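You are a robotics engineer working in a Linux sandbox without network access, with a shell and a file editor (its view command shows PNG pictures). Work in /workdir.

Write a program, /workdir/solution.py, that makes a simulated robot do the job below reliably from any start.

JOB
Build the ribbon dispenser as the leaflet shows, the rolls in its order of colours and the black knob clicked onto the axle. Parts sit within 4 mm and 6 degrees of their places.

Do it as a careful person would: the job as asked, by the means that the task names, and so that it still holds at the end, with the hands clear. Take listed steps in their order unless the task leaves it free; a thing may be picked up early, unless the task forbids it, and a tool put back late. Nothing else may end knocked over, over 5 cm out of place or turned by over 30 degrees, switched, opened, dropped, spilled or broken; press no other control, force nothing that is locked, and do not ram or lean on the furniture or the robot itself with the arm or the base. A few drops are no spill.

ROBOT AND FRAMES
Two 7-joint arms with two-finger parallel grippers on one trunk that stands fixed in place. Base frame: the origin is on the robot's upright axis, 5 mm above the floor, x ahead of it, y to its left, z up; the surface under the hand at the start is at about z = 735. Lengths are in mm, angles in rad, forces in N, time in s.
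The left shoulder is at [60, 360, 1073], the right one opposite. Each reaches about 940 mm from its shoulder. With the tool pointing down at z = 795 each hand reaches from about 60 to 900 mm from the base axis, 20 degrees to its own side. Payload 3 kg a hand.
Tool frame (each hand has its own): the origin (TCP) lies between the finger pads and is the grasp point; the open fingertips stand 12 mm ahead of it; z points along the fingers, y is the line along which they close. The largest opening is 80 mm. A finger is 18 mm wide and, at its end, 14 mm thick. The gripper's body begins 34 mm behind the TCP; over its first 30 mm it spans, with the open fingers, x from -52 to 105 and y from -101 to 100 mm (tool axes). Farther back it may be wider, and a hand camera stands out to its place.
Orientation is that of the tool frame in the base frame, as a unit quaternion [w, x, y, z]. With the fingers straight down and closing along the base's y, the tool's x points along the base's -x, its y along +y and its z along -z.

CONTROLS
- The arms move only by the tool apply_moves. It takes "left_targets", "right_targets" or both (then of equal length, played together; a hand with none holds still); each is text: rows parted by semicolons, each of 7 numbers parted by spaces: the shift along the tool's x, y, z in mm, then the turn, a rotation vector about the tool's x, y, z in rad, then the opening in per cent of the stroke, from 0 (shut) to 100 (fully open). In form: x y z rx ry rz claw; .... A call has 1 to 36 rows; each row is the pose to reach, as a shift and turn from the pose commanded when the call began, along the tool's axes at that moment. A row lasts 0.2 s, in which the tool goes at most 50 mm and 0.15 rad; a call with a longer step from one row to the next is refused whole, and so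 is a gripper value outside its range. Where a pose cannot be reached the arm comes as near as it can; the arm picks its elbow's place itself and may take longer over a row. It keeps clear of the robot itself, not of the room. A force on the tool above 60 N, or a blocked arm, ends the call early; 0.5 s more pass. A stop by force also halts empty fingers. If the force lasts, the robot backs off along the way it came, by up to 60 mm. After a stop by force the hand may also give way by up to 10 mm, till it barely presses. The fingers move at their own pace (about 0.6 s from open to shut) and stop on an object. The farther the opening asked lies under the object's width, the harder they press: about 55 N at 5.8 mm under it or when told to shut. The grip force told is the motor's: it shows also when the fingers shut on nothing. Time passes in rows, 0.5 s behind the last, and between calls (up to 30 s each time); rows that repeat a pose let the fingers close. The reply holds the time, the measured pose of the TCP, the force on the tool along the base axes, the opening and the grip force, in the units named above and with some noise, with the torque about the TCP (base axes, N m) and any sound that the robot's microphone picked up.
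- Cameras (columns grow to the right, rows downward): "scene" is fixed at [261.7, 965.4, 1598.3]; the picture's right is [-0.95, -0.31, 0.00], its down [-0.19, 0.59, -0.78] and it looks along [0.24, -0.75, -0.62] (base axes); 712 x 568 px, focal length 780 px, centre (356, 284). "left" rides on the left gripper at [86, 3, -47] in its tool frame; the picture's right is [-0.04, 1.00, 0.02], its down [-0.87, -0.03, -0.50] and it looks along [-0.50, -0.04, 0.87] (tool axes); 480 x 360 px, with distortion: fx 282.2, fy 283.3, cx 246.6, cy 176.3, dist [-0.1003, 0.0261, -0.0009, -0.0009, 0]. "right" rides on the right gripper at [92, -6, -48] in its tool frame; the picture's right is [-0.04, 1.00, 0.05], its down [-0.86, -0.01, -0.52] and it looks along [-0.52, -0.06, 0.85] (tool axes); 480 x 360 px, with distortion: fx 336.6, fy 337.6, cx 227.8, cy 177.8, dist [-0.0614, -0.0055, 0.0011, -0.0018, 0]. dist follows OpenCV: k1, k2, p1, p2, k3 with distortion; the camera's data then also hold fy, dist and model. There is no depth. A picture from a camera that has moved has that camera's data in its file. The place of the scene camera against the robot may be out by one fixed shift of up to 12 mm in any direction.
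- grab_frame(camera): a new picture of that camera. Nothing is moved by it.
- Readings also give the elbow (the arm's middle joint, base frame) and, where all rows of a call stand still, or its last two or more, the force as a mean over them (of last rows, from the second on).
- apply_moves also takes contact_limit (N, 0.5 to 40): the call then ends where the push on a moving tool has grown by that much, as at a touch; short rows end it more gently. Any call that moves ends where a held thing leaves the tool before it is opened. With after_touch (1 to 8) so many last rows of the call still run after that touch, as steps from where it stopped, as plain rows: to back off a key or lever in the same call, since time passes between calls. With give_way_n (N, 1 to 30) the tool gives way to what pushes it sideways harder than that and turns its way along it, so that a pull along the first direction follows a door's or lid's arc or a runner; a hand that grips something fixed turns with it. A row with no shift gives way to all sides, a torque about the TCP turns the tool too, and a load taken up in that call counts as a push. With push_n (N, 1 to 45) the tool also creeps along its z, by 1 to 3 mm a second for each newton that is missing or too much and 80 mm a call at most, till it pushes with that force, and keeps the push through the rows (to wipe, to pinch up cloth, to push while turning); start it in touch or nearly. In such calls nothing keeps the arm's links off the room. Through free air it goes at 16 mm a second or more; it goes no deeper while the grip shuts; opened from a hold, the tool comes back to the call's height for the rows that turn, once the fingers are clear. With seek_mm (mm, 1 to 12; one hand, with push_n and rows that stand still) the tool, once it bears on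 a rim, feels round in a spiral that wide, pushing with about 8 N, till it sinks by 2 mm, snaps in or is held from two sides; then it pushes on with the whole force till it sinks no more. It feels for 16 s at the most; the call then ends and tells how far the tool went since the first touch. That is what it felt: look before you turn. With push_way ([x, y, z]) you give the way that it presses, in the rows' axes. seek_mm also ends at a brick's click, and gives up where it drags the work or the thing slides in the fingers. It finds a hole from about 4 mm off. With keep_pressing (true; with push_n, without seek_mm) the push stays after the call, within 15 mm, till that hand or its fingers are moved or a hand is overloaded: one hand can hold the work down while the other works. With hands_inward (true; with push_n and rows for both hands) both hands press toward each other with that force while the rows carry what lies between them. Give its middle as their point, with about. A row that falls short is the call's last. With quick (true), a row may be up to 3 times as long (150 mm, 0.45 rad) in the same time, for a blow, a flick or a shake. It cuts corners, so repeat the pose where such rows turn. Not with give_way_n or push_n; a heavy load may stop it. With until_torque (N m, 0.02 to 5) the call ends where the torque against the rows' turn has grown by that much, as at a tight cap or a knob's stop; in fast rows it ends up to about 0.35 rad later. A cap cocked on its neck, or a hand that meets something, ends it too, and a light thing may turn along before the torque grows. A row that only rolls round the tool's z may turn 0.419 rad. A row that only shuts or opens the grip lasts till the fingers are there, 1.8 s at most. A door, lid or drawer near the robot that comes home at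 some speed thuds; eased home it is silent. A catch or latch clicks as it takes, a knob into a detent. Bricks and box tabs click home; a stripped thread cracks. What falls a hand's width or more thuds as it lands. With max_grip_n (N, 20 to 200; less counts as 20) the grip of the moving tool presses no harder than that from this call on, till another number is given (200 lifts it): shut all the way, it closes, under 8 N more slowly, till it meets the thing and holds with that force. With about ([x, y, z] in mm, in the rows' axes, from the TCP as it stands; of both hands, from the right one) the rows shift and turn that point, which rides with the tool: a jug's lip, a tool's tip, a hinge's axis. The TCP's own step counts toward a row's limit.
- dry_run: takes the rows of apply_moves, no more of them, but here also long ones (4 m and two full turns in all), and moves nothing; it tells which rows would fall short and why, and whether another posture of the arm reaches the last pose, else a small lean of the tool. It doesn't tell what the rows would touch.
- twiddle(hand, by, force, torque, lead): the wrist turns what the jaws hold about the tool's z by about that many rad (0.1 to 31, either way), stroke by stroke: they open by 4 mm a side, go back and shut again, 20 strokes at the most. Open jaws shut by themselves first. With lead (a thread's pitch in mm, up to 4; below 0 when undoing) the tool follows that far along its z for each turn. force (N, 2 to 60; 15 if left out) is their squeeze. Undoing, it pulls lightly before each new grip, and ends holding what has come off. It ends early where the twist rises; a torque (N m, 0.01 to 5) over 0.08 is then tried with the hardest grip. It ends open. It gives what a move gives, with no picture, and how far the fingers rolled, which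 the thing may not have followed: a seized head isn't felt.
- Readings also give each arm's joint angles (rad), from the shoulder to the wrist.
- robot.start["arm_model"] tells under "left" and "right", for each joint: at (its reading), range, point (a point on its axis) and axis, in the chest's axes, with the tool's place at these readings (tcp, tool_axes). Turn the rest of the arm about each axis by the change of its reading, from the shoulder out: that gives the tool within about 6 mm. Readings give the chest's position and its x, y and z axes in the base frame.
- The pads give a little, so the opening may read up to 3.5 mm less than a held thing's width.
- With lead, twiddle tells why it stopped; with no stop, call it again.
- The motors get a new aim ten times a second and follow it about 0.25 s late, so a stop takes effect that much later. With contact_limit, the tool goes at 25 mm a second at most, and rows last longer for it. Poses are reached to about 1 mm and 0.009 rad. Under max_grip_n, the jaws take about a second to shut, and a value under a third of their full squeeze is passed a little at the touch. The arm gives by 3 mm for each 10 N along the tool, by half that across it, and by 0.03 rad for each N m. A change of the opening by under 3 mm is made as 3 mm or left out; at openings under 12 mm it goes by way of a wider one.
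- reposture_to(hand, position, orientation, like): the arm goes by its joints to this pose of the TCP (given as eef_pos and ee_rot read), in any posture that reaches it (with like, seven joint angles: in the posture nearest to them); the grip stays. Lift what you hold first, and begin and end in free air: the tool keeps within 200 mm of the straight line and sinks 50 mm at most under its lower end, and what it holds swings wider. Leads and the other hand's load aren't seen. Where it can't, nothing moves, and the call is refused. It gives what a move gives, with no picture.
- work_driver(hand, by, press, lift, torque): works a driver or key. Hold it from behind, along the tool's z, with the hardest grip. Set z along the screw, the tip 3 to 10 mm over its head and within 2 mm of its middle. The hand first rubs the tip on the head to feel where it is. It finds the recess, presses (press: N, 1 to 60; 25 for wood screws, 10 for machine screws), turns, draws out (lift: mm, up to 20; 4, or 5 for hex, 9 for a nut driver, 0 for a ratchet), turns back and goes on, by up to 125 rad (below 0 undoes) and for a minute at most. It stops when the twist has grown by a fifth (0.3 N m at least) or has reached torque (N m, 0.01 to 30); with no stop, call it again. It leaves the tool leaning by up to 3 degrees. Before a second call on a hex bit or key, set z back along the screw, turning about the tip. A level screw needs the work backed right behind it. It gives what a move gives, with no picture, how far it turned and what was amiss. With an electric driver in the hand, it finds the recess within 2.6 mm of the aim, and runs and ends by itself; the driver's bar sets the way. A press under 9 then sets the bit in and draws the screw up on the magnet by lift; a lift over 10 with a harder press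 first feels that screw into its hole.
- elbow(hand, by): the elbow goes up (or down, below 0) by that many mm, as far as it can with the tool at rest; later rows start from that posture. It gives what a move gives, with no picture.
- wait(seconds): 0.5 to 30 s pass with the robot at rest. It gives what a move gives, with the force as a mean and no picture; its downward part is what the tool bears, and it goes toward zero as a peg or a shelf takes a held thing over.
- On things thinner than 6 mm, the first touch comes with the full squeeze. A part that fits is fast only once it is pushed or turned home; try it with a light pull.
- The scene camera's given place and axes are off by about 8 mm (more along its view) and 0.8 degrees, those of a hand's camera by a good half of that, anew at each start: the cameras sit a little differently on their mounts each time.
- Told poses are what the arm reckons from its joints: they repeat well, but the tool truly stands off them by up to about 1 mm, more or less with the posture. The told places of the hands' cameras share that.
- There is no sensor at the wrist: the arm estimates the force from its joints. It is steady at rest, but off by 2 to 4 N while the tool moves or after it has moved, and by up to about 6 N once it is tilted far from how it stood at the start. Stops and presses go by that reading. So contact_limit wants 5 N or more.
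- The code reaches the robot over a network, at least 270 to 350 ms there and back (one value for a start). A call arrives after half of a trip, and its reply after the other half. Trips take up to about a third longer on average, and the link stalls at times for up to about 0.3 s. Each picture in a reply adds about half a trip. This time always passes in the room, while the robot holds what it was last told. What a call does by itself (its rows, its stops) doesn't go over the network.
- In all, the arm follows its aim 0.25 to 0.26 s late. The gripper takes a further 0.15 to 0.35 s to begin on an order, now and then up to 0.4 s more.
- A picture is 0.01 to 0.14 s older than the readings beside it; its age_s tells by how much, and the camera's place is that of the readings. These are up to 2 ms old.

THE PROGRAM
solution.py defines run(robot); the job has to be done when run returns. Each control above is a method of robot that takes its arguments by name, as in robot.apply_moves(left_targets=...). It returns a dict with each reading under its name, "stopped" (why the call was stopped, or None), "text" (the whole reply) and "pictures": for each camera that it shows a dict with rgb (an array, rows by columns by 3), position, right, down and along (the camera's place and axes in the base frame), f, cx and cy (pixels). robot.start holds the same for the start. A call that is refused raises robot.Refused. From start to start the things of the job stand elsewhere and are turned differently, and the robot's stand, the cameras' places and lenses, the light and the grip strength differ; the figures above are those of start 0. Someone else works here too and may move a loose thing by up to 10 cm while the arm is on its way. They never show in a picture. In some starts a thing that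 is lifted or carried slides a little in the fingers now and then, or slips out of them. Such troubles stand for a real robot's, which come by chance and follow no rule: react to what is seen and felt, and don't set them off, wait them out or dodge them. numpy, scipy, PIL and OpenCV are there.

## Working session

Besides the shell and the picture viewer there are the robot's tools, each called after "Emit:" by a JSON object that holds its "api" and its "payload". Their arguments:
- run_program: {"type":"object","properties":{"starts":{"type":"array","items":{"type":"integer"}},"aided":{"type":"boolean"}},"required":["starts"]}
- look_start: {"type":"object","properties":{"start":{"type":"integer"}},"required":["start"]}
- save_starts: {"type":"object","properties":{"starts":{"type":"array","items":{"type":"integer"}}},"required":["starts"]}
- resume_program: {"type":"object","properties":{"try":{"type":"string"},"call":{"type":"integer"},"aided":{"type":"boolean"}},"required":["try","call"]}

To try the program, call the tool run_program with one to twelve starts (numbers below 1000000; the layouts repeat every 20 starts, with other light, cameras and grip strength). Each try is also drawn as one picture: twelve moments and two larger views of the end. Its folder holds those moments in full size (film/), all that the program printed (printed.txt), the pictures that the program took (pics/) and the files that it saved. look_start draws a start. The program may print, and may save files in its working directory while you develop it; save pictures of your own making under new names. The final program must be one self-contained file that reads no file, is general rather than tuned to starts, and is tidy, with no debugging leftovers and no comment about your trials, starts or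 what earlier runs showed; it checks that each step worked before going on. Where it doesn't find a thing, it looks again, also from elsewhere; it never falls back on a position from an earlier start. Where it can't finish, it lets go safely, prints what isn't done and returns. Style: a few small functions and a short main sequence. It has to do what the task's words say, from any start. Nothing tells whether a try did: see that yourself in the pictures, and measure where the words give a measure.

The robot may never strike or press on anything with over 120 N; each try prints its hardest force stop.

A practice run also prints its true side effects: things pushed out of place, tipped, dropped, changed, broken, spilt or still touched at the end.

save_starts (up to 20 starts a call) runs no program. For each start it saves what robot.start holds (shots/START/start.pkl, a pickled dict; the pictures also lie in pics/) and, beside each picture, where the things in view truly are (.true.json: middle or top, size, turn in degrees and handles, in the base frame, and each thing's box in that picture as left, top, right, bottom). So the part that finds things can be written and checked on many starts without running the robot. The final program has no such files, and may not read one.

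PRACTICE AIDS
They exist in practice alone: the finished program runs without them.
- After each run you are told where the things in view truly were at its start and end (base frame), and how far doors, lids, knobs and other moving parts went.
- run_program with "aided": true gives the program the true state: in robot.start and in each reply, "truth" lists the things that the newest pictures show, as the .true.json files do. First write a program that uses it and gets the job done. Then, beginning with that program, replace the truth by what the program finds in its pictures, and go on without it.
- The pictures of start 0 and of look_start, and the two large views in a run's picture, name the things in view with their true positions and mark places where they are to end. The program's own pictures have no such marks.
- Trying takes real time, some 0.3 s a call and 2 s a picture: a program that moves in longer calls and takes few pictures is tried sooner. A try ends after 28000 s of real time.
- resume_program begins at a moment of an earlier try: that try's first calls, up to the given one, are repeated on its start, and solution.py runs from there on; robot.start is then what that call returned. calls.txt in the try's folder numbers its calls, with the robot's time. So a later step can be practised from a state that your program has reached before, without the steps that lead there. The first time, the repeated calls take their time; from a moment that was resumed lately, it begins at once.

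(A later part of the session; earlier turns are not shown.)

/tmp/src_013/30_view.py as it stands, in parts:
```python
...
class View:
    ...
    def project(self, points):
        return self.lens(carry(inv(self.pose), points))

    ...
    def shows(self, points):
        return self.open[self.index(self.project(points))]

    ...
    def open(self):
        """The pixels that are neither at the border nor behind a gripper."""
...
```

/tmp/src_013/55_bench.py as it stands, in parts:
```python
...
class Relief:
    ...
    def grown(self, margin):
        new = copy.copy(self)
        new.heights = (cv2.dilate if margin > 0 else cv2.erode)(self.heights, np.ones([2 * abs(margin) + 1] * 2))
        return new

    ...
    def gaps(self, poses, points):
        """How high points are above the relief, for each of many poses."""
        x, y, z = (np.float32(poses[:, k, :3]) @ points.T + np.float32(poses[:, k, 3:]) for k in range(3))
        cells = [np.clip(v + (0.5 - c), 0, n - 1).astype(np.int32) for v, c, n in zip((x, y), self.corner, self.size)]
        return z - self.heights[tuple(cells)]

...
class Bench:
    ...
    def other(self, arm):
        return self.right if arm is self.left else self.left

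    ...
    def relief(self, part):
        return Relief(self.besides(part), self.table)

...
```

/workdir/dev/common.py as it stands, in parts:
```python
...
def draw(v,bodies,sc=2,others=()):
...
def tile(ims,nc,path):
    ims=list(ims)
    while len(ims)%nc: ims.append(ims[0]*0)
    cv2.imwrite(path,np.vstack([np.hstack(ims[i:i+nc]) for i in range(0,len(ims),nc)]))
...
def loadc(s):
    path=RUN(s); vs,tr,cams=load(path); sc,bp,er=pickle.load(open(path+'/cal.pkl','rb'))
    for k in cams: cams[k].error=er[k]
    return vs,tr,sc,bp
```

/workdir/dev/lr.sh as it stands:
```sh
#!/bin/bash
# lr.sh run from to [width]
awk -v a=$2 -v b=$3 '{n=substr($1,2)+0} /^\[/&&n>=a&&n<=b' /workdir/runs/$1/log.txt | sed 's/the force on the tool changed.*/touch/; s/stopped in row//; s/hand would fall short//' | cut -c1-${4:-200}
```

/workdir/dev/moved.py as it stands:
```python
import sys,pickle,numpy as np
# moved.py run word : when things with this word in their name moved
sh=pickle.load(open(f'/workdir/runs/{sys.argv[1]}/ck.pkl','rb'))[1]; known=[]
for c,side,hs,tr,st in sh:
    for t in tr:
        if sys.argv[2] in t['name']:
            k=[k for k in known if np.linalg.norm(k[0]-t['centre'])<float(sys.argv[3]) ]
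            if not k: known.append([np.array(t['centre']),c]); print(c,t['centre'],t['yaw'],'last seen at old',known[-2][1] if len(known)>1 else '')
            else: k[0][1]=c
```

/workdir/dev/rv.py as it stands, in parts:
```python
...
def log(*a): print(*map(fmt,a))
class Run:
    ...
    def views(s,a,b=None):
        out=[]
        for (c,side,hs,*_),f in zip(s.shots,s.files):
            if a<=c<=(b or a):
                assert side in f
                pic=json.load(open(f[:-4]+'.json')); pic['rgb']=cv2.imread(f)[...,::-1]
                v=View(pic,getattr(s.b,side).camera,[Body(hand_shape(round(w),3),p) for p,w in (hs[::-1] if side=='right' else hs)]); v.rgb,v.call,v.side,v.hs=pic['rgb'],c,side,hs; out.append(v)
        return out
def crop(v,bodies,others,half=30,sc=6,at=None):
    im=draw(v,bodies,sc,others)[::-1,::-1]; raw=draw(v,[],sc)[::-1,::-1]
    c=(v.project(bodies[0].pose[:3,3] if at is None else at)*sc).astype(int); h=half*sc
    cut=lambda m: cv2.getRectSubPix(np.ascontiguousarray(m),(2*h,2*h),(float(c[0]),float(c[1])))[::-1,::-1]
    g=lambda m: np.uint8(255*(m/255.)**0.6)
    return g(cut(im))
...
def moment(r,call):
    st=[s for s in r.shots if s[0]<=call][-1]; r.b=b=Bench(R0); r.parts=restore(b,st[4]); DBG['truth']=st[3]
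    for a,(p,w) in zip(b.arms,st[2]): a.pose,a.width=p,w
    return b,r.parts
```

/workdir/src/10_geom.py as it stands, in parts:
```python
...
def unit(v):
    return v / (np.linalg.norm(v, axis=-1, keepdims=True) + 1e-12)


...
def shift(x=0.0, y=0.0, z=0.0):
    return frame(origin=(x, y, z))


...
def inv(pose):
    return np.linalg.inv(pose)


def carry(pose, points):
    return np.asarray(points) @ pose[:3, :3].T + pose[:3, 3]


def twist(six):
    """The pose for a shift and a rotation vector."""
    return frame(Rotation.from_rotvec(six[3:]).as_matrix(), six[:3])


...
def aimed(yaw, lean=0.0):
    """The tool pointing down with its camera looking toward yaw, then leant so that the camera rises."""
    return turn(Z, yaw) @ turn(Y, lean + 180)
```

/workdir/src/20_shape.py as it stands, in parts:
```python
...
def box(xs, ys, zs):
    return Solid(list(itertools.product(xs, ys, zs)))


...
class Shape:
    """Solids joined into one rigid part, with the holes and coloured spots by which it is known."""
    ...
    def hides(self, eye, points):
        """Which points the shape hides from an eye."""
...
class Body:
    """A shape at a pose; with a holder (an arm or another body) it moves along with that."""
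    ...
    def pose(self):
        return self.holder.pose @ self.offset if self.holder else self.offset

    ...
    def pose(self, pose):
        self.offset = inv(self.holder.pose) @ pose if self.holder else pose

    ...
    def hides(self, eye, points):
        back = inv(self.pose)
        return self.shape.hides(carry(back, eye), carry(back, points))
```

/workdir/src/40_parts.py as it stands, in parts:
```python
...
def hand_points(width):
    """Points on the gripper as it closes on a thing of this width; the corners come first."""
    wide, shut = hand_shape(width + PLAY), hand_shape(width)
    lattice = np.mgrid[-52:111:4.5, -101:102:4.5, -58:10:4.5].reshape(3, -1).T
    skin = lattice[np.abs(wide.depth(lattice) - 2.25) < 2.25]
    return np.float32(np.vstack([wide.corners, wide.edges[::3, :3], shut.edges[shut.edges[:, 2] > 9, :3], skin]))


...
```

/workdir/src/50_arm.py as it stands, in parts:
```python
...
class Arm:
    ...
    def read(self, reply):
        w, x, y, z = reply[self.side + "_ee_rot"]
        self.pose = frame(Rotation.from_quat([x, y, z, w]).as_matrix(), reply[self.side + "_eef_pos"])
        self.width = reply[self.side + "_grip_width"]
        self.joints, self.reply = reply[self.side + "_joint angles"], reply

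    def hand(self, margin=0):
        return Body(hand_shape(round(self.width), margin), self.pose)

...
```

View /tmp/a.png

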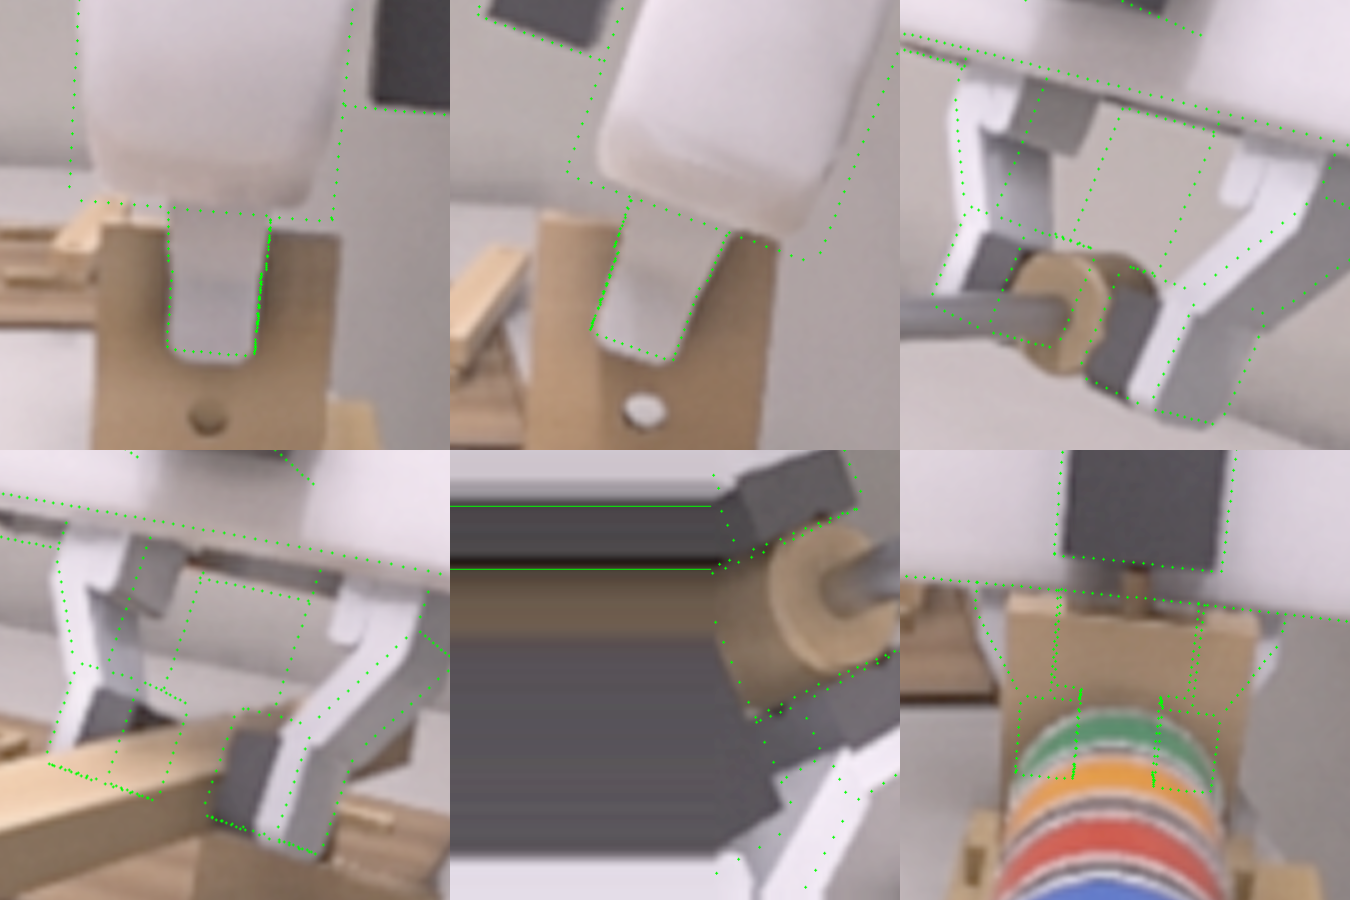

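```bash
cd /workdir; cat dev/t7.py; cat > /tmp/a.py <<'EOF'
exec(open('/workdir/dev/rv.py').read())
ims=[]
for s in (1,2):
    vs,tr,sc,bp=loadc(s); t=[t for t in tr if 'rail' in t['name']][0]; print(t); c=np.array(t['centre'],float)
    vv=sorted([v for v in vs if v.shows(c)],key=lambda v:np.linalg.norm(v.project(c)-[240,150]))[:2]
    ims+=[draw(v,[],1.4) for v in vv]
tile(ims,2,'/tmp/a.png')
EOF
python3 /tmp/a.py
```

```text
exec(open('/workdir/dev/common.py').read())
class R: start=pickle.load(open('/workdir/shots/0/start.pkl','rb'))
def world(s):
    sc=pickle.load(open(RUN(s)+'/cal.pkl','rb'))[0]; ps=pickle.load(open(RUN(s)+'/things.pkl','rb'))
    b=Bench(R); b.things=[Base(sc),Body(roll_board_shape().scaled(sc)),Body(parts_board_shape().scaled(sc))]+[Roll(sc,k,k) for k in range(6)]+[Cheek(sc,-1),Cheek(sc,1),Knob(sc),Rail(sc),Axle(sc),Body(leaflet_shape())]
    tr=pickle.load(open(RUN(s)+'/shots.pkl','rb'))[1]
    for t,p in zip(b.things,ps+[pickle.load(open(RUN(s)+'/leaf.pkl','rb'))]):
        t.pose=p
        if isinstance(t,(Roll,Knob,Cheek)):
            u=min((u for u in tr if t.name.split()[-1] in u['name']),key=lambda u:np.linalg.norm(p[:3,3]-u['centre'])); tr.remove(u)
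            t.pose=shift(*u['centre'])@shift(z=-5.5*sc*isinstance(t,Cheek))@turn(Z,heading(p[:3,0]) if isinstance(t,Roll) else u['yaw'])@t.rests[0]
        if isinstance(t,Part): t.settle()
    b.base,b.boards,b.leaflet=b.things[0],b.things[1:3],b.things[-1]; b.table=ps[0][2,3]
    for k in b.boards: k.pose[2,3]=b.table
    for a in b.arms: a.outermost=max(a.outermost,*[a.sign*k.pose[1,3]+ELBOW_ROOM for k in b.boards])
    return b
def desc(a,T):
    yaw=heading(T[:3,1])-90; l=turn(Z,-yaw)@T
    return f"{a.side[0]}(y{yaw:.0f} l{np.degrees(np.arctan2(l[2,0],-l[0,0])):.0f} d{a.wrist(T)[0]:.0f} r{a.wrist(T)[2]:.0f})"
if __name__=='__main__':
  for s in sys.argv[1:]:
    b=world(s); t0=time.time(); site=building_site(b); out=f"{s}: site {site[:2,3]} {heading(site[:3,0]):.0f} {time.time()-t0:.0f}s"
    T=b.things
    for p in [T[0],T[9],T[10],*T[3:9],T[13],T[11],T[12]]:
        short=15 if p is T[13] else 0
        path=[site] if p is T[0] else [site@shift(*(-p.way_in*k))@p.seat for k in np.linspace(p.lead,short,8)]
        arms=[b.right] if p is T[13] else [b.left] if p is T[11] else b.arms
        o=f"\n   {p.name}"; t0=time.time(); n=0
        try:
          for n in range(4):
            a,tool,end,w,_,lie=plan(b,p,path,arms); o+=f" w{w} {desc(a,tool)}>{desc(a,end)}"
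            if lie is None: break
            p.pose=lie; o+=f"@{lie[:2,3]}{lie[2,0]:.0f}"
        except Trouble as e: o+=' !!!!!!'; n=9
        if n: out+=o+f" {time.time()-t0:.0f}s"
        p.pose=site@p.seat
        if p is T[13]:
            st=np.array([shift(p.shape.corners[:,0].max())@aimed(180,l)@shift(9,0,-10) for l in (-35,-30,-25,-20)])
            out+='\n   backing '+str(effort(b.right,b.relief(p),(np.array([at_seat(b,p,k) for k in (25,-1)])@st[:,None])[:,:,None],0).max((1,2)))
    print(out,flush=True)
{'name': 'wooden rail', 'centre': [570.0, -438.0, 747.0], 'size': [189.0, 21.0, 11.0], 'yaw': 115.0, 'tilt': 27, 'foot_top_z': [737.0, 756.0]}
{'name': 'wooden rail', 'centre': [588.0, -152.0, 755.0], 'size': [192.0, 21.0, 12.0], 'yaw': 67.0, 'tilt': 0, 'foot_top_z': [749.0, 761.0]}
```

View /tmp/a.png

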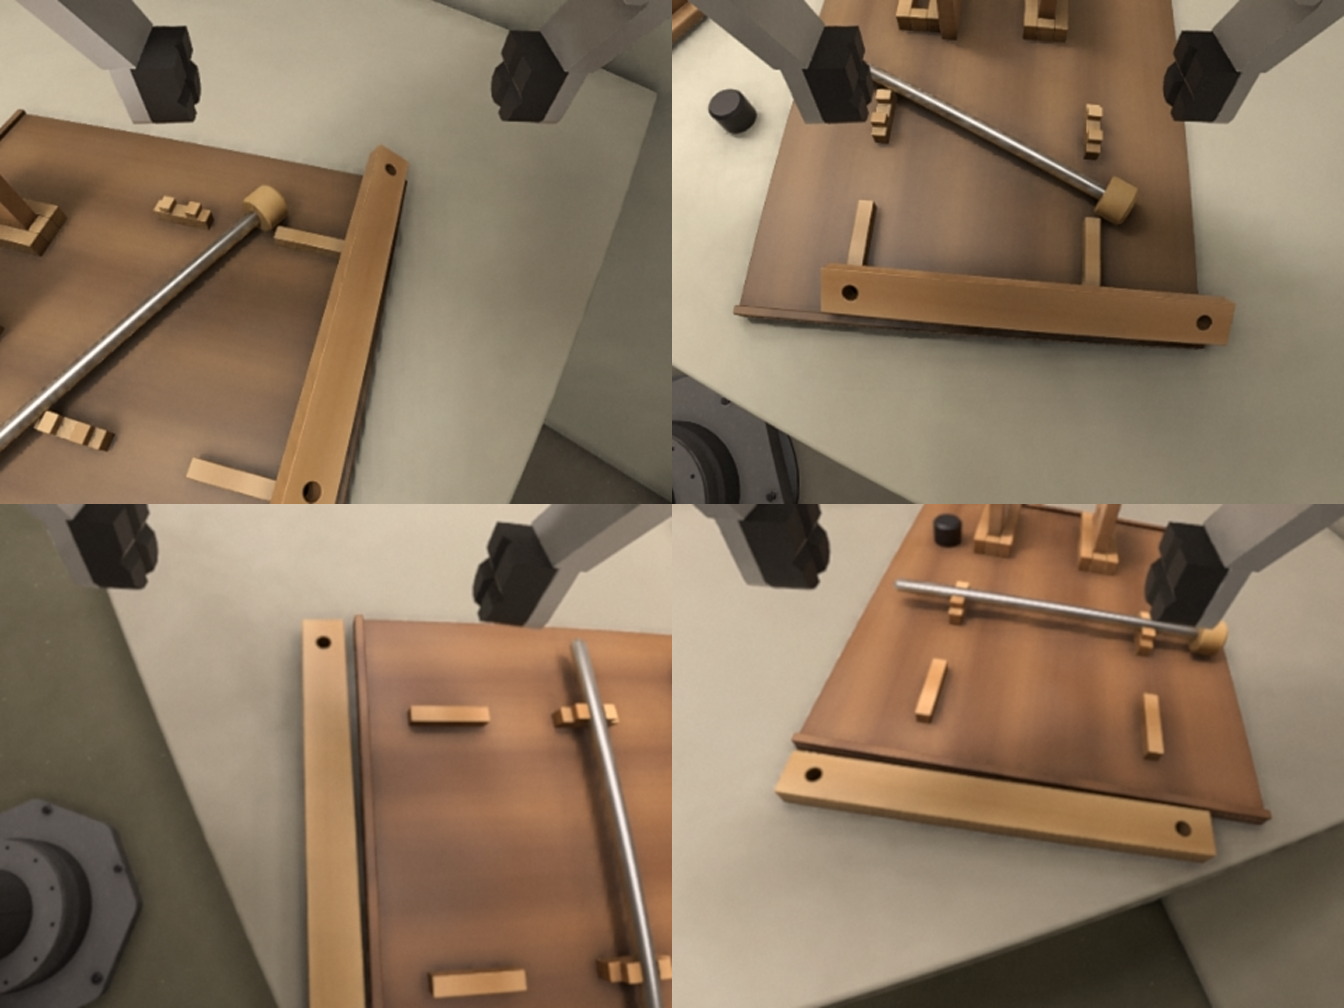

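```bash
cd /workdir; cat > /tmp/a.py <<'EOF'
exec(open('/workdir/dev/rv.py').read())
ims=[]
for name in ('015_start11','015_start14','015_start0','015_start7'):
  r=Run(name); cand=[]
  for c,side,hs,tr,st in r.shots:
    if st is None: continue
    o=hs[side=='left'][0]; me=hs[side!='left'][0]
    if o[2,3]<900 and me[2,3]<1050:
        d=(carry(me,(90,0,-47))-carry(o,(90,0,-47)))@o[:3,:3]; cand.append((-abs(unit(d)[1]),c))
  n=0
  for _,c in sorted(cand):
        b,parts=moment(r,c); v=r.views(c)[0]; o=b.other(getattr(b,v.side)); h=o.hand(); sc=5
        if not v.shows(carry(o.pose,(90,0,-60))): continue
        print(name,c,o.camera.mount[:3,3],(o.camera.mount@twist(o.camera.error))[:3,3])
        im=cv2.resize(np.ascontiguousarray(v.rgb[...,::-1]),None,fx=sc,fy=sc,interpolation=cv2.INTER_CUBIC); im=np.uint8(255*(im/255.)**0.6)
        cam=Body(Shape([box((-21,21),(-21,21),(-23,0))]),o.pose@o.camera.mount@twist(o.camera.error))
        for h,col in ((h,(0,255,0)),(cam,(0,0,255))):
            P=carry(h.pose,h.shape.edges[:,:3]); P=P[~h.hides(v.pose[:3,3],P)]
            for p in v.project(P): cv2.circle(im,tuple(((p+.5)*sc-.5).astype(int)),1,col,-1)
        q=(v.project(carry(o.pose,(70,0,-55)))*sc); ims.append(cv2.getRectSubPix(im,(560,400),(float(q[0]),float(q[1])))[::-1,::-1]); break
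tile(ims,2,'/tmp/a.png')
EOF
python3 /tmp/a.py
```

```text
015_start11 127 [ 92.8   5.9 -50.4] [ 81.26   4.61 -45.62]
015_start14 161 [ 82.39  -3.16 -46.2 ] [ 83.43  -4.59 -46.96]
015_start0 647 [ 86.69   2.4  -44.93] [ 90.16   7.67 -45.46]
015_start7 161 [ 84.2   2.2 -47.1] [ 88.86   1.83 -48.62]
```

View /tmp/a.png

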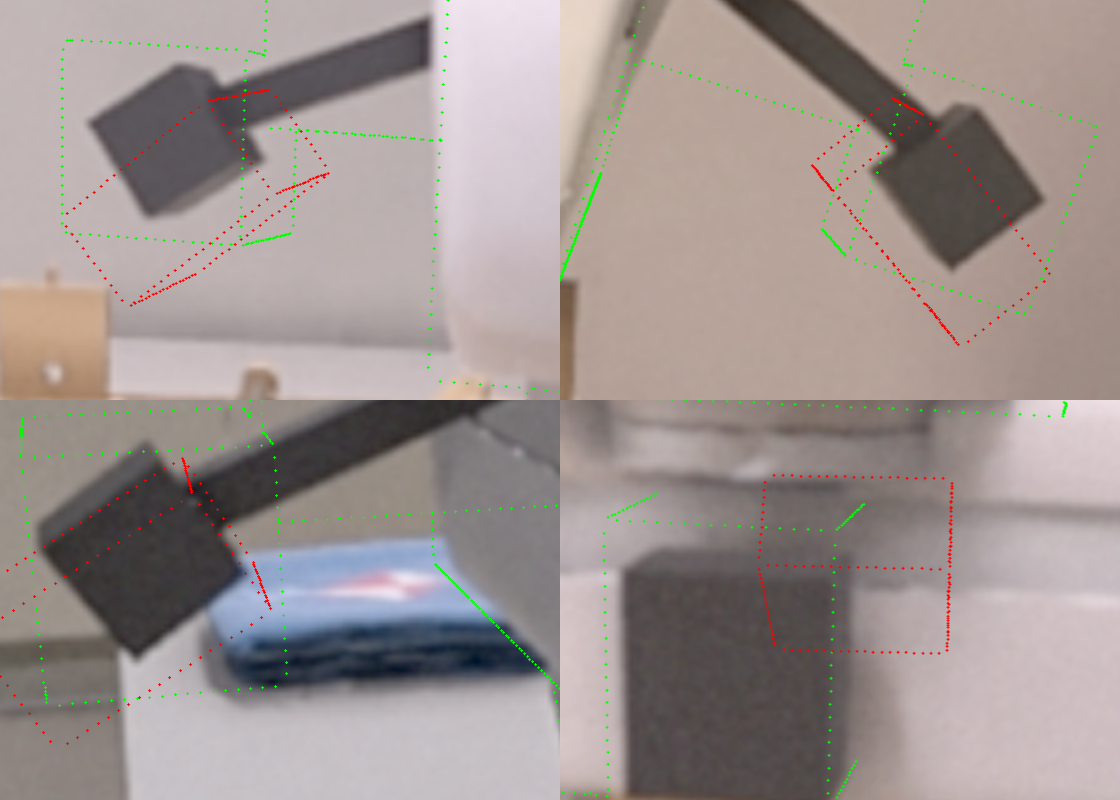

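```bash
cd /workdir; dev/lr.sh 015_start14 395 470 230 | grep -v follow | head -30; python3 dev/moved.py 015_start14 base 3
```

```text
[395 876s] checkpoint
[396 879s] plan knob w22 r(880,-547,763 y-207 l37 d678 r106)>r(664,-196,757 y-30 l-25 d506 r-109) via
[400 888s] pick knob s0.56 e[-1.7  0.  -1.4] (5.56 6.49)
[400 888s] TROUBLE the knob is not where it was seen
[411 908s] find base s0.83 e[-0.3  0.1 -0.4] True 25 0.26 [642.7 -33.5 741.7] [-0.09 -1.    0.  ]
[417 920s] find knob s0.88 e[-0.1 -0.6 -0.4] True 25 0.56 [ 874.9 -546.6  755.6] [ 0.04 -0.01 -1.  ]
[418 925s] plan knob w22 r(875,-547,763 y-203 l48 d667 r102)>r(664,-196,757 y-30 l-25 d506 r-109) via
[422 935s] pick knob s0.90 e[-0.8 -0.6 -0.3] (0.75 0.01)
[430 953s] grip knob s0.62 e[ 0.  -0.2  4.4] [ 0.   0.  -0.1 -0.   0.   0. ] 1 18.90
[439 971s] find knob s0.89 e[ 0.5 -0.4 -2.5] True 25 0.58 [ 679.5 -204.4  750.5] [ 0.86 -0.52  0.  ]
[439 971s] plan knob w22 l(676,-202,755 y-211 l25 d689 r-118)>l(652,72,783 y85 l25 d556 r136)
[445 988s] pick knob s0.79 e[-0.4  0.1 -2.5] (1.03 0.46)
[454 1011s] grip knob s0.72 e[-0.2  1.  -2.2] [ 0.  0. -0.  0. -0.  0.] 1 20.90
[459 1021s] sight base s0.44 e[ 5.8 -2.2 -0.2] [-0.5 -2.   0.2 -0.   0.1 -0.3]
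[459 1021s] grip knob s0.47 e[  2.3  21.  -25.8] [-21.8   0.6 -23.2   0.7  52.8   1.3] 2 20.90
[459 1021s] TROUBLE the knob has slid in the fingers
6 [778.0, -52.0, 757.0] -117.0 last seen at old 
102 [631.0, -39.0, 863.0] -95.0 last seen at old 95
108 [632.0, -39.0, 757.0] -95.0 last seen at old 102
371 [634.0, -36.0, 757.0] -95.0 last seen at old 366
376 [635.0, -33.0, 757.0] -95.0 last seen at old 372
436 [627.0, -30.0, 757.0] -99.0 last seen at old 430
```

```bash
cd /workdir; cat > /tmp/a.py <<'EOF'
exec(open('/workdir/dev/rv.py').read())
r=Run('015_start14'); b,parts=moment(r,430); k=parts[9]; rel=b.relief(k)
T=shift(664,-196,757)@aimed(-30,-25); P=carry(T,hand_points(22))
for m in (0,2,4,6,10,15):
    g=rel.grown(m).gaps(T[None],hand_points(22))[0] if m else rel.gaps(T[None],hand_points(22))[0]
    far=np.linalg.norm(hand_points(22),axis=1)>30; i=np.argmin(np.where(far,g,99)); print(m,g[i],hand_points(22)[i],P[i])
EOF
python3 /tmp/a.py; sed -n 422,440p runs/015_start14/calls.txt | tr '\n' ';'
```

```text
0 2.2493286 [  9.5 -31.5  10. ] [ 644.45 -221.09  743.92]
2 2.2493286 [  9.5 -31.5  10. ] [ 644.45 -221.09  743.92]
4 -42.100525 [ 20.  63. -35.] [ 666.99 -124.98  780.27]
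6 -42.100525 [ 20.  57. -35.] [ 663.99 -130.18  780.27]
10 -42.100525 [ 20.  51. -35.] [ 660.99 -135.37  780.27]
15 -58.333496 [ 82.  22. -46.] [ 593.8  -130.07  764.04]
422 935.0 s grab_frame;423 937.0 s apply_moves;424 940.1 s apply_moves;425 941.9 s apply_moves;426 943.8 s apply_moves;427 944.2 s dry_run;428 949.7 s apply_moves;429 952.6 s apply_moves;430 953.0 s grab_frame;431 959.2 s apply_moves;432 961.5 s apply_moves;433 963.2 s apply_moves;434 963.6 s dry_run;435 965.9 s apply_moves;436 966.2 s grab_frame;437 966.8 s dry_run;438 971.1 s apply_moves;439 971.5 s grab_frame;440 976.6 s apply_moves;
```

```bash
cd /workdir; grep "find red" runs/015_start6/log.txt | tail -5 | cut -c1-160;  grep "find green" runs/015_start7/log.txt | tail -5 | cut -c1-160; ls runs/015_start6 | grep find_red; ls runs/015_start7 | grep find_green; dev/lr.sh 015_start0 325 540 170 | grep -v "follow\| at \|move: " | head -60
```

```text
[459 923s] find red roll s0.49 e[-0.4  2.1 -1.7] False 600 0.32 [692.6   2.1 758.3] [ 0.1  -0.99 -0.12]
[479 968s] find red roll s0.48 e[-0.  -0.1 -2.1] False 25 0.37 [693.   -0.1 757.9] [-0.01  1.    0.02]
[488 982s] find red roll s0.52 e[ 0.  -1.6 -1.4] False 150 0.41 [693.   -1.6 758.6] [-0.01 -1.    0.  ]
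[512 1021s] find red roll s0.40 e[-0.  -1.5 -2.1] False 300 0.43 [693.   -1.5 757.9] [-0.   -1.    0.01]
[534 1062s] find red roll s0.51 e[-0.2  2.4 -1.8] False 600 0.32 [692.8   2.4 758.2] [ 0.1  -0.99 -0.13]
[375 766s] find green roll s0.58 e[-0.5  0.5  0.8] True 25 0.34 [715.5  24.5 765.8] [ 0.13 -0.99  0.01]
[387 790s] find green roll s0.55 e[-0.3  0.3  0.6] False 25 0.35 [715.7  24.3 765.6] [-0.13  0.99 -0.02]
[396 805s] find green roll s0.51 e[-0.6  0.4  0.6] False 150 0.28 [715.4  24.4 765.6] [ 0.13 -0.99 -0.  ]
[420 848s] find green roll s0.45 e[ 0.8 -0.4 -1.5] False 300 0.33 [716.8  23.6 763.5] [ 0.13 -0.99  0.01]
[442 892s] find green roll s0.45 e[ 0.5 -0.1 -0.8] False 600 0.29 [716.5  23.9 764.2] [ 0.13 -0.99  0.  ]
f405_find_red_roll.jpg
f414_find_red_roll.jpg
f437_find_red_roll.jpg
f459_find_red_roll.jpg
f479_find_red_roll.jpg
f488_find_red_roll.jpg
f512_find_red_roll.jpg
f534_find_red_roll.jpg
f375_find_green_roll.jpg
f387_find_green_roll.jpg
f396_find_green_roll.jpg
f420_find_green_roll.jpg
f442_find_green_roll.jpg
[326 691s] in [ 1.  -2.2  3.   0.3 -0.3  0. ] base s0.87 e[ 0.7  1.  -1. ] [-0.7  0.   0.   0.  -0.   0. ]
[330 698s] in [-0.3  1.5  2.6  0.2 -0.5 -0.3] base s0.87 e[ 0.5 -0.3 -1. ] [-0.7 -0.2  0.   0.   0.   0. ]
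[334 706s] in [ 0.6  0.4  3.1 -0.1 -0.3  0. ] base s0.91 e[-0.3  0.3 -1. ] [ 0.5  0.2  0.   0.   0.  -0. ]
[335 710s] TROUBLE the red roll did not go in
[347 730s] find base s0.88 e[-0.3  0.1 -0.5] True 25 0.35 [593.1 -10.  734.7] [-0.01 -1.    0.  ]
[349 738s] plan red roll w45 l(450,380,1100 y0 l5 d401 r42)>l(593,-46,773 y-91 l0 d589 r-8)
[352 742s] grip red roll s0.90 e[-0.1  0.4 -0.3] [0.  0.1 0.1 0.  0.  0. ] 1 45.00
[354 747s] sight base s0.85 e[-0.6 -0.5 -0.6] [ 0.6 -0.3 -0.1 -0.   0.1 -0. ]
[354 747s] grip red roll s0.86 e[ 0.1  0.5 -0.7] [ 0.  -0.1  0.1 -0.   0.   0. ] 1 45.00
[357 753s] in [ 1.  -0.1  3.   0.  -0.1  0.2] base s0.94 e[-0.2  1.  -0.8] [-0.5  0.4 -0.1 -0.   0.   0. ]
[361 761s] in [-0.3  1.9  2.6 -0.  -0.5 -0.1] base s0.88 e[-0.4 -0.1 -0.8] [ 1.1 -0.1  0.   0.2  0.   0. ]
[365 770s] in [ 0.7 -0.1  2.7  0.1 -0.4  0.1] base s0.87 e[-0.3  0.8 -0.9] [ 1.1  0.  -0.1 -0.   0.  -0. ]
[369 777s] in [-0.4 -0.7  2.6  0.4 -0.7 -0.2] base s0.85 e[-0.2 -0.5 -0.9] [ 0.3  0.1 -0.1 -0.   0.   0. ]
[373 785s] in [-1.  -2.3  3.1 -0.1  0.1 -0. ] base s0.87 e[-0.3 -1.1 -1. ] [ 0.6 -0.1 -0.1  0.  -0.  -0. ]
[377 793s] in [-1.3  1.3  3.2  0.1 -0.2  0. ] base s0.90 e[-0.3 -1.5 -1. ] [ 0.4 -0.   0.   0.  -0.  -0. ]
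[381 800s] in [ 1.9  1.9 18.   0.1 -0.2 -0. ] base s0.81 e[-0.4 -1.8 -1. ] [ 0.3 -0.   0.  -0.   0.   0. ]
[382 803s] TROUBLE the red roll did not go in
[421 865s] find red roll s0.67 e[-0.2  0.1  0.4] True 25 0.30 [696.8  -0.9 758.4] [-0.02 -1.   -0.  ]
[427 877s] find base s0.90 e[-0.2  0.4 -0.5] True 25 0.34 [593.2 -11.7 734.7] [-0.01 -1.   -0.  ]
[433 888s] find red roll s0.68 e[-0.4  0.1  0.5] True 25 0.30 [696.6  -0.9 758.5] [-0.02 -1.    0.  ]
[434 894s] plan red roll w46 r(697,-1,760 y89 l0 d652 r15)>r(593,-48,770 y89 l-0 d538 r14)
[437 898s] pick red roll s0.69 e[-0.3 -0.5  0.6] (0.61 0.05)
[444 911s] grip red roll s0.76 e[-0.3 -0.7  0.9] [ 0.1  0.  -0.1  0.  -0.   0. ] 1 45.00
[446 915s] sight base s0.91 e[-0.9  0.3 -0.7] [ 0.1 -0.7 -0.2  0.1  0.1  0.1]
[446 915s] grip red roll s0.41 e[ 0.4 -0.8  1.1] [ 0.  0. -0.  0.  0.  0.] 1 45.00
[449 921s] in [-0.2  0.   1.8 -0.5  0.1  0.1] base s0.86 e[-0.4  0.3 -0.6] [ 0.   0.6  0.1  0.1 -0.2 -0. ]
[457 935s] check red roll s0.68 e[-0.5 -0.1  0.8] 0.89 [-0.8 -0.3  1.6  0.   0.3 -0. ] [ 0.7  0.7  0.7 15.1 15.7 16.3]
[458 938s] checkpoint
[459 942s] plan blue roll w46 l(647,275,770 y-87 l25 d540 r-18)>l(593,-72,773 y89 l25 d565 r154)
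[462 947s] pick blue roll s0.79 e[-0.1  0.9  0.5] (0.56 0.69)
[470 967s] grip blue roll s0.74 e[-0.1  0.3  0.2] [-0.1 -0.1  0.  -0.   0.  -0. ] 1 45.20
[472 971s] sight base s0.80 e[-0.8  0.7 -0.6] [-0.3 -0.6 -0.1  0.   0.   0.2]
[472 971s] grip blue roll s0.50 e[-0.5 -0.1  0.1] [-0.1 -0.   0.  -0.  -0.  -0. ] 1 45.20
[475 977s] in [-0.5 -0.1  0.6  0.1 -0.2 -0. ] base s0.85 e[-0.6  0.6 -0.6] [ 0.1  0.2  0.   0.  -0.  -0.1]
[485 996s] check blue roll s0.66 e[ 0.9 -0.1  0.2] 0.87 [-0.9  0.3  0.9 -0.  -0.6 -0.6] [ 0.7  0.6  0.6 34.6 12.6 11.7]
[486 1000s] checkpoint
[488 1005s] plan axle w20 r(534,-426,754 y74 l-12 d404 r48)>r(592,-118,772 y89 l-12 d491 r30)
[491 1009s] pick axle s0.82 e[ 0.6  1.  -1.8] (1.73 0.36)
[498 1022s] grip axle s0.65 e[ 1.   0.7 -1.6] [-0.   0.   0.1  0.  -0.   0. ] 1 19.00
[506 1039s] sight base s0.90 e[-0.3  0.5 -0.4] [-0.2 -0.1  0.   0.1  0.   0. ]
[506 1039s] grip axle s0.99 e[ 0.7  0.2 -2.1] [ 0.1 -0.2  0.  -0.  -0.1  0.1] 3 19.00
[513 1053s] in [166.2   1.5  -0.7  -0.    0.2   0.1] base s0.90 e[-0.7  0.9 -0.6] [-0.4 -0.4 -0.2  0.  -0.1 -0.1]
[518 1068s] in [15.5  0.3 -0.1 -0.   0.2  0.1] base s0.90 e[-0.6  1.2 -0.7] [-0.3  0.1 -0.1  0.   0.   0. ]
[524 1084s] backed [1.02 0.76 0.53 0.35]
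[534 1103s] check axle s0.87 e[-1.  -2.7  0.3] 0.92 [ 3.1 -1.3  0.1  0.  -1.8  0.1] [ 0.8  0.9  0.6 18.3 29.7 27.2]
[535 1107s] checkpoint
[537 1112s] plan knob w20 r(585,-369,751 y23 l0 d451 r-21)>r(520,50,746 y-195 l-0 d541 r78) via
[540 1117s] pick knob s0.90 e[ 0.5  1.1 -0.5] (1.15 0.16)
```

View /workdir/runs/015_start0/f534_check_axle.jpg

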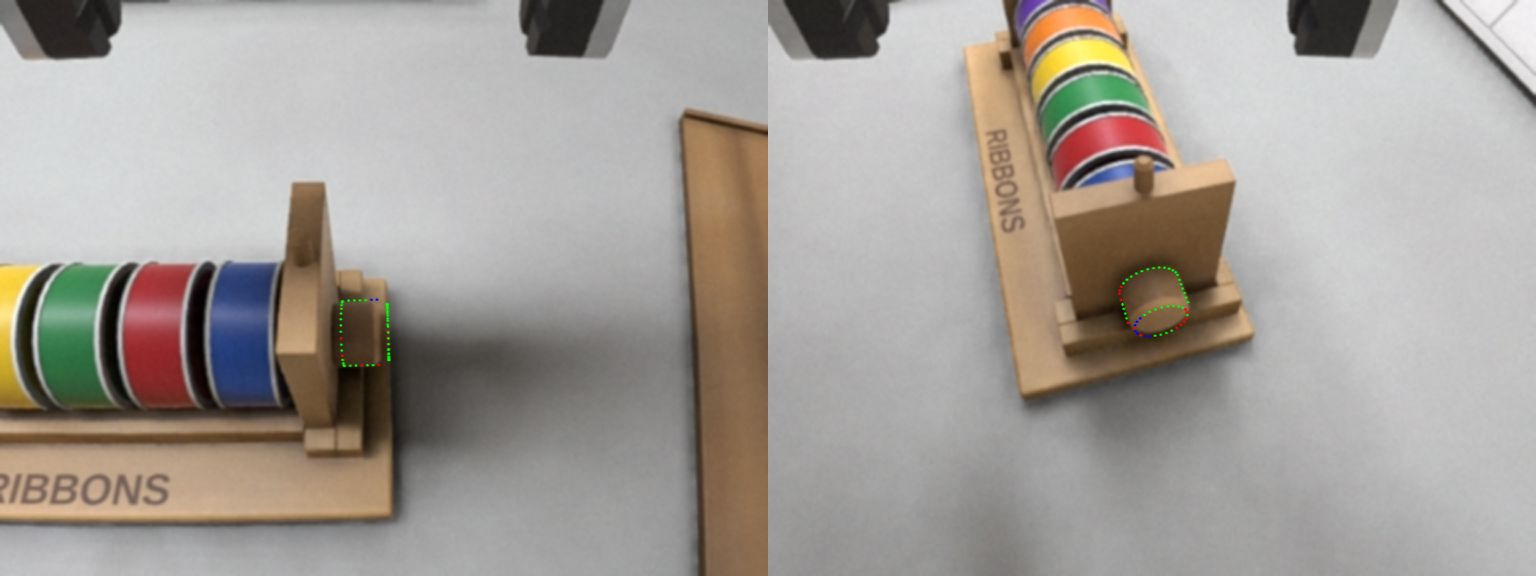

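```bash
cd /workdir; grep -h "check \(axle\|knob\|rail\|.*cheek\)" runs/015_start*/log.txt | cut -c1-170; dev/lr.sh 015_start11 431 490 330 | grep -v follow | cut -c1-330 | head -32
```

```text
[144 323s] check left cheek s0.83 e[-0.3  0.4  0.2] 0.91 [ 0.7  0.1  0.9 -0.2 -0.2  0.6] [0.83 0.82 0.65 0.52 0.51]
[176 391s] check right cheek s0.86 e[ 0.1 -0.1  0.9] 0.91 [-0.  -0.7  1.4 -0.1 -0.2  0.1] [0.86 0.84 0.65 0.62 0.52]
[534 1103s] check axle s0.87 e[-1.  -2.7  0.3] 0.92 [ 3.1 -1.3  0.1  0.  -1.8  0.1] [ 0.8  0.9  0.6 18.3 29.7 27.2]
[716 1442s] check knob s0.38 e[ 11.5 -83.   23.2] 0.12 [-0.   1.6 -2.7 -0.   0.7 -0.1] [0.38]
[143 325s] check left cheek s0.82 e[-0.3 -0.1  0.5] 0.93 [ 0.3 -0.4  0.6 -0.2 -0.8  0.2] [ 0.8  0.8  0.6 28.8 24.7 23.5]
[174 392s] check right cheek s0.86 e[0.2 0.7 0.7] 0.91 [ 0.1 -0.3  0.8 -0.1 -0.5 -0.3] [ 0.9  0.9  0.8 29.6 28.1 24.4]
[392 858s] check axle s0.93 e[-0.2 -0.1  1.3] 0.87 [ 0.9  0.4  0.4  0.   0.4 -0.1] [ 0.9  0.9  0.6 26.3 24.4 25.7]
[473 1014s] check knob s0.82 e[-0.1  0.1  0.1] 0.41 [ 0.4 -0.3 -0.6 -0.  -1.2 -1. ] [0.82]
[530 1128s] check rail s0.99 e[-0.2  0.2  0.3] 0.84 [-0.5 -0.2  1.2  0.7 -0.1  0.1] [ 1.   1.   1.  19.2 13.2 14.7]
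[143 329s] check left cheek s0.87 e[-0.1 -0.6 -0.4] 0.88 [-0.  -0.4  0.9 -0.1  0.2  0.1] [ 0.9  0.9  0.8 37.8 25.5 25.9]
[175 400s] check right cheek s0.83 e[ 0.3 -0.7 -0.5] 0.89 [ 0.  -0.3  0.5 -0.3 -0.5  0.1] [ 0.8  0.8  0.8 34.2 29.2 24.4]
[394 873s] check axle s0.88 e[-0.3 -0.8  0.3] 0.89 [ 0.3  0.4  0.7 -0.   1.1  0.2] [ 0.9  0.8  0.6 22.7 25.4 20. ]
[143 300s] check left cheek s0.88 e[ 0.1 -0.1 -2.9] 0.85 [ 0.1 -0.3  0.2  0.2 -0.   0.4] [ 0.9  0.9  0.9 30.8 26.6 24.8]
[187 395s] check right cheek s0.89 e[ 0.2 -0.1 -2.1] 0.89 [ 0.3 -0.2  0.8 -0.2 -0.7  0. ] [ 0.9  0.9  0.9 29.6 26.8 28. ]
[142 312s] check left cheek s0.75 e[-0.3  0.2 -2. ] 0.85 [ 0.1 -0.3  0.7  0.1  0.4  0.1] [0.75 0.72 0.54 0.44 0.4 ]
[174 383s] check right cheek s0.85 e[-0.2 -0.5 -1.5] 0.94 [-0.2 -0.3  0.8 -0.  -0.2 -0.5] [ 0.9  0.9  0.8 35.7 30.9 28.4]
[139 308s] check left cheek s0.82 e[-0.1 -0.   0.4] 0.85 [ 0.1 -0.2  1.5 -0.1 -0.   0. ] [ 0.8  0.8  0.8 39.2 32.5 30.2]
[171 380s] check right cheek s0.89 e[-0.6  0.2 -0.8] 0.90 [ 0.1 -0.4  0.8 -0.3 -0.3 -0.2] [ 0.9  0.9  0.9 28.4 27.8 22.9]
[431 948s] sight base s0.89 e[0.5 0.7 0.4] [-0.2  0.1 -0.1  0.1  0.1 -0.1]
[431 948s] grip knob s0.82 e[ 0.8 -0.2  1.1] [-0.   0.  -0.1  0.   0.   0. ] 2 20.10
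[435 961s] backed [1.03 0.77 0.54 0.36]
[436 962s] checkpoint
[438 966s] press [-2.6  0.5 -0.1  0.1  0.3  0.3] [ 1.9  0.2 -0.7 -0.   0.   0.1]
[441 969s]    move: {'push_n': 10}  l[ 2.1   9.3   0.4  -0.26 -0.03 -0.15][650.  -0. 786.] r[-1.5  -6.8   1.2  -0.19 -0.03 -0.22][ 591. -211.  784.]
[441 969s] press [-1.5  1.7  0.2  0.1  0.3  0.3] [ 3.5 -0.3 -2.3  0.1  0.2  0.3]
[444 973s]    move: {'push_n': 15}  l[ 3.8  14.2   1.6  -0.23  0.03 -0.24][650.  -1. 786.] r[-1.7  -7.8   0.8  -0.21 -0.02 -0.22][ 591. -212.  784.]
[444 973s] press [-0.9  1.6  0.4  0.2  0.3  0.4] [ 4.3 -0.6 -2.6  0.1  0.4  0.2]
[447 976s]    move: {'push_n': 20}  l[ 3.5  19.3   1.3  -0.41 -0.06 -0.22][650.  -3. 786.] r[-3.1  -9.3   1.2  -0.37 -0.06 -0.29][ 591. -214.  784.]
[447 976s] press [1.1 2.3 0.2 0.2 0.5 0.4] [ 5.8 -0.9 -3.6  0.1  0.5  0.3]
[450 980s]    move: {'push_n': 25}  l[ 5.1  24.5   1.   -0.4  -0.07 -0.19][650.  -6. 786.] r[ -3.7  -14.8   -0.3   -0.27   0.05  -0.27][ 591. -216.  784.]
[450 980s] press [3.9 2.7 0.5 0.2 0.5 0.5] [ 8.  -1.5 -5.3  0.3  0.7  0.3]
[453 983s]    move: {'push_n': 30}  l[ 6.2  29.3   3.6  -0.23 -0.08 -0.18][649.  -9. 786.] r[ -5.5  -21.2   -0.4   -0.29   0.    -0.18][ 590. -220.  784.]
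[453 983s] press [7.5 3.4 0.4 0.1 0.7 0.6] [10.9 -1.9 -7.2  0.4  0.8  0.5]
[456 987s]    move: {'push_n': 35}  l[ 7.8  34.    2.   -0.32 -0.13 -0.11][649. -12. 786.] r[ -6.4  -25.7   -0.4   -0.31   0.1   -0.21][ 590. -222.  784.]
[456 987s] press [10.1  3.5  0.7  0.1  0.7  0.8] [13.  -2.3 -8.6  0.5  1.   0.6]
[459 990s]    move: {'push_n': 40} heard: snap l[ 6.3  36.2   1.2  -0.12 -0.19 -0.12][649. -15. 786.] r[ -7.6  -29.3    0.1   -0.38   0.14  -0.25][ 590. -224.  784.]
[459 990s] press [13.2  4.8  0.5  0.2  0.8  0.9] [14.4 -2.6 -9.7  0.5  1.2  0.7]
[462 994s]    move: {'push_n': 45}  l[10.   43.5   0.7  -0.25 -0.05 -0.24][648. -19. 786.] r[ -9.9  -35.5    0.4   -0.41   0.01  -0.21][ 590. -228.  784.]
[473 1014s] check knob s0.82 e[-0.1  0.1  0.1] 0.41 [ 0.4 -0.3 -0.6 -0.  -1.2 -1. ] [0.82]
[474 1018s] checkpoint
[476 1026s] plan rail w21 r(613,-447,767 y75 l-1 d473 r40)>r(625,-102,832 y75 l0 d535 r5)
[479 1030s] pick rail s0.96 e[0.  0.9 0.7] (2.19 0.19)
[481 1037s]    move: {'contact_limit': 11}  2 (right hand): touch;  r[-0.9   0.6   0.5   0.03 -0.08 -0.01][ 611. -445.  768.]
[481 1037s] TROUBLE the right arm did not get there:  2 (right hand): touch
```

```bash
cd /workdir; grep -h "find knob" runs/015_start{0,11,14}/log.txt | cut -c1-130; cat > /tmp/a.py <<'EOF'
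exec(open('/workdir/dev/rv.py').read())
import re
ims=[]
for name in ('015_start0','015_start11','015_start14'):
    r=Run(name)
    for l in open(r.dir+'/log.txt'):
        if 'find knob' in l and 'True 25' in l:
            c=int(l[1:].split()[0]); nxt=[s[0] for s in r.shots if s[0]>c]
            if not nxt: continue
            b,parts=moment(r,nxt[0]); k=parts[9]
            for v in r.views(c-3,c):
                ims.append(cv2.putText(np.ascontiguousarray(crop(v,[],[],22,4,k.pose[:3,3])),f'{name[9:]}:{c}',(2,14),0,.5,(0,0,255)))
tile(ims,8,'/tmp/a.png')
EOF
python3 /tmp/a.py
```

```text
[87 181s] find knob s0.97 e[0.1 0.7 0.2] True 230 0.38 [ 584.1 -368.3  748.2] [ 0.01 -0.01 -1.  ]
[603 1232s] find knob s0.41 e[ -41.8 -117.8   42.2] False 25 0.02 [565.2  46.2 786.2] [0.99 0.1  0.07]
[612 1247s] find knob s0.85 e[ 0.   0.1 -0.2] True 150 0.35 [607.  164.1 743.8] [-0.08  1.    0.04]
[618 1259s] find knob s0.80 e[ 0.4  1.  -0.4] True 25 0.51 [607.4 165.  743.6] [ 0.1  -0.99 -0.06]
[633 1290s] find knob s0.79 e[ 0.7  1.  -0.4] True 25 0.48 [607.7 165.  743.6] [ 0.1  -0.99 -0.06]
[657 1343s] find knob s0.89 e[0.1 0.7 0.3] True 25 0.42 [521.1  99.7 744.3] [-1.   -0.   -0.04]
[87 189s] find knob s0.95 e[ 0.9 -0.2 -0.4] True 230 0.72 [ 832.9 -518.2  759.6] [ 0.03 -0.01 -1.  ]
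[416 917s] find knob s0.90 e[0.5 0.3 0.3] True 25 0.51 [617.5 103.3 762.3] [1.   0.01 0.04]
[89 199s] find knob s0.93 e[ 0.1 -0.1 -0.7] True 230 0.68 [ 877.1 -546.1  755.3] [-0.18  0.09 -0.98]
[417 920s] find knob s0.88 e[-0.1 -0.6 -0.4] True 25 0.56 [ 874.9 -546.6  755.6] [ 0.04 -0.01 -1.  ]
[439 971s] find knob s0.89 e[ 0.5 -0.4 -2.5] True 25 0.58 [ 679.5 -204.4  750.5] [ 0.86 -0.52  0.  ]
[506 1103s] find knob s0.68 e[21.4 78.9 10. ] False 25 0.17 [687.4 168.9 760. ] [-0.94  0.1  -0.34]
[515 1118s] find knob s0.94 e[-0.5 -0.5 -0.9] True 150 0.57 [665.5  89.5 749.1] [-0.01  0.01  1.  ]
[521 1132s] find knob s0.88 e[-0.8 -0.5 -0.7] True 25 0.55 [665.2  89.5 749.3] [0.01 0.01 1.  ]
[537 1166s] find knob s0.92 e[-0.7 -0.4 -0.6] True 25 0.58 [665.3  89.6 749.4] [0.01 0.01 1.  ]
```

View /tmp/a.png

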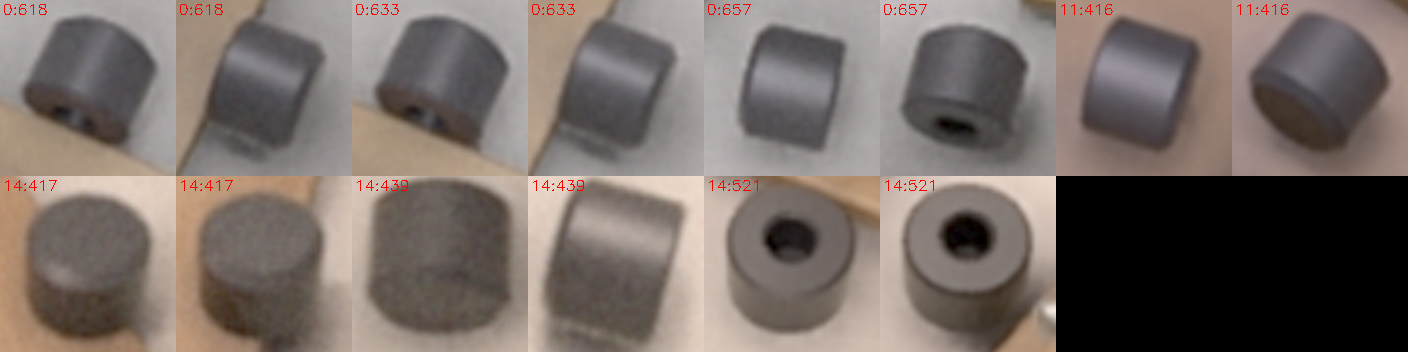

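```bash
cd /workdir; cat > /tmp/a.py <<'EOF'
exec(open('/workdir/dev/rv.py').read())
ims=[]
for name in ('015_start0','015_start11','015_start14'):
    r=Run(name); last=None
    for c,side,hs,tr,st in r.shots:
        if st and st['things'][13][1]==side and (last is None or not np.allclose(last,st['things'][13][0],atol=2)):
            b,parts=moment(r,c); k=parts[9]; last=k.offset; v=r.views(c)[0]; a=k.holder
            t=[t for t in tr if 'knob' in t['name']]
            print(name,c,side,'tcp in knob',inv(k.offset)[:3,3].round(1),'axis',k.offset[:3,0],'believed',k.offset[:3,3].round(1),'true',carry(inv(a.pose),t[0]['centre']).round(1) if t else None,a.width,round(21.6*b.scale,1))
            ims.append(cv2.putText(np.ascontiguousarray(crop(v,[k],[],70,2,a.pose[:3,3])),f'{name[9:]}:{c}',(2,14),0,.5,(0,0,255)))
tile(ims,5,'/tmp/a.png')
EOF
python3 /tmp/a.py
```

```text
015_start0 547 right tcp in knob [-4.8  0.1 -0.5] axis [-0. -0.  1.] believed [ 0.5 -0.   4.8] true [1.2 0.2 4.2] 19.0 20.0
015_start0 644 left tcp in knob [7.2 0.  3.1] axis [-1.  0.  0.] believed [7.2 0.  3.1] true [ 5.7 -0.2  1.8] 19.2 20.0
015_start0 667 left tcp in knob [-4.2  0.   4.9] axis [-0.91  0.    0.42] believed [-1.8  0.   6.2] true [-2.6  0.4  6.1] 19.5 20.0
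015_start11 405 right tcp in knob [-6.9 -0.  -0.2] axis [ 0.43 -0.    0.9 ] believed [ 3.1 -0.   6.2] true [3.6 0.2 6.3] 20.1 20.7
015_start11 426 left tcp in knob [-3.4  0.   4.5] axis [-0.9   0.    0.43] believed [-1.2  0.   5.5] true [-2.   0.4  6.4] 20.1 20.7
015_start14 430 right tcp in knob [-17.2   0.   -4. ] axis [-0.75  0.    0.66] believed [-15.6   0.    8.4] true [-13.6   0.2  12.4] 18.9 21.5
015_start14 454 left tcp in knob [-4.  0.  6.] axis [ 0.91 -0.    0.42] believed [ 1.2 -0.   7.1] true [ 3.  -0.3  5.6] 20.9 21.5
```

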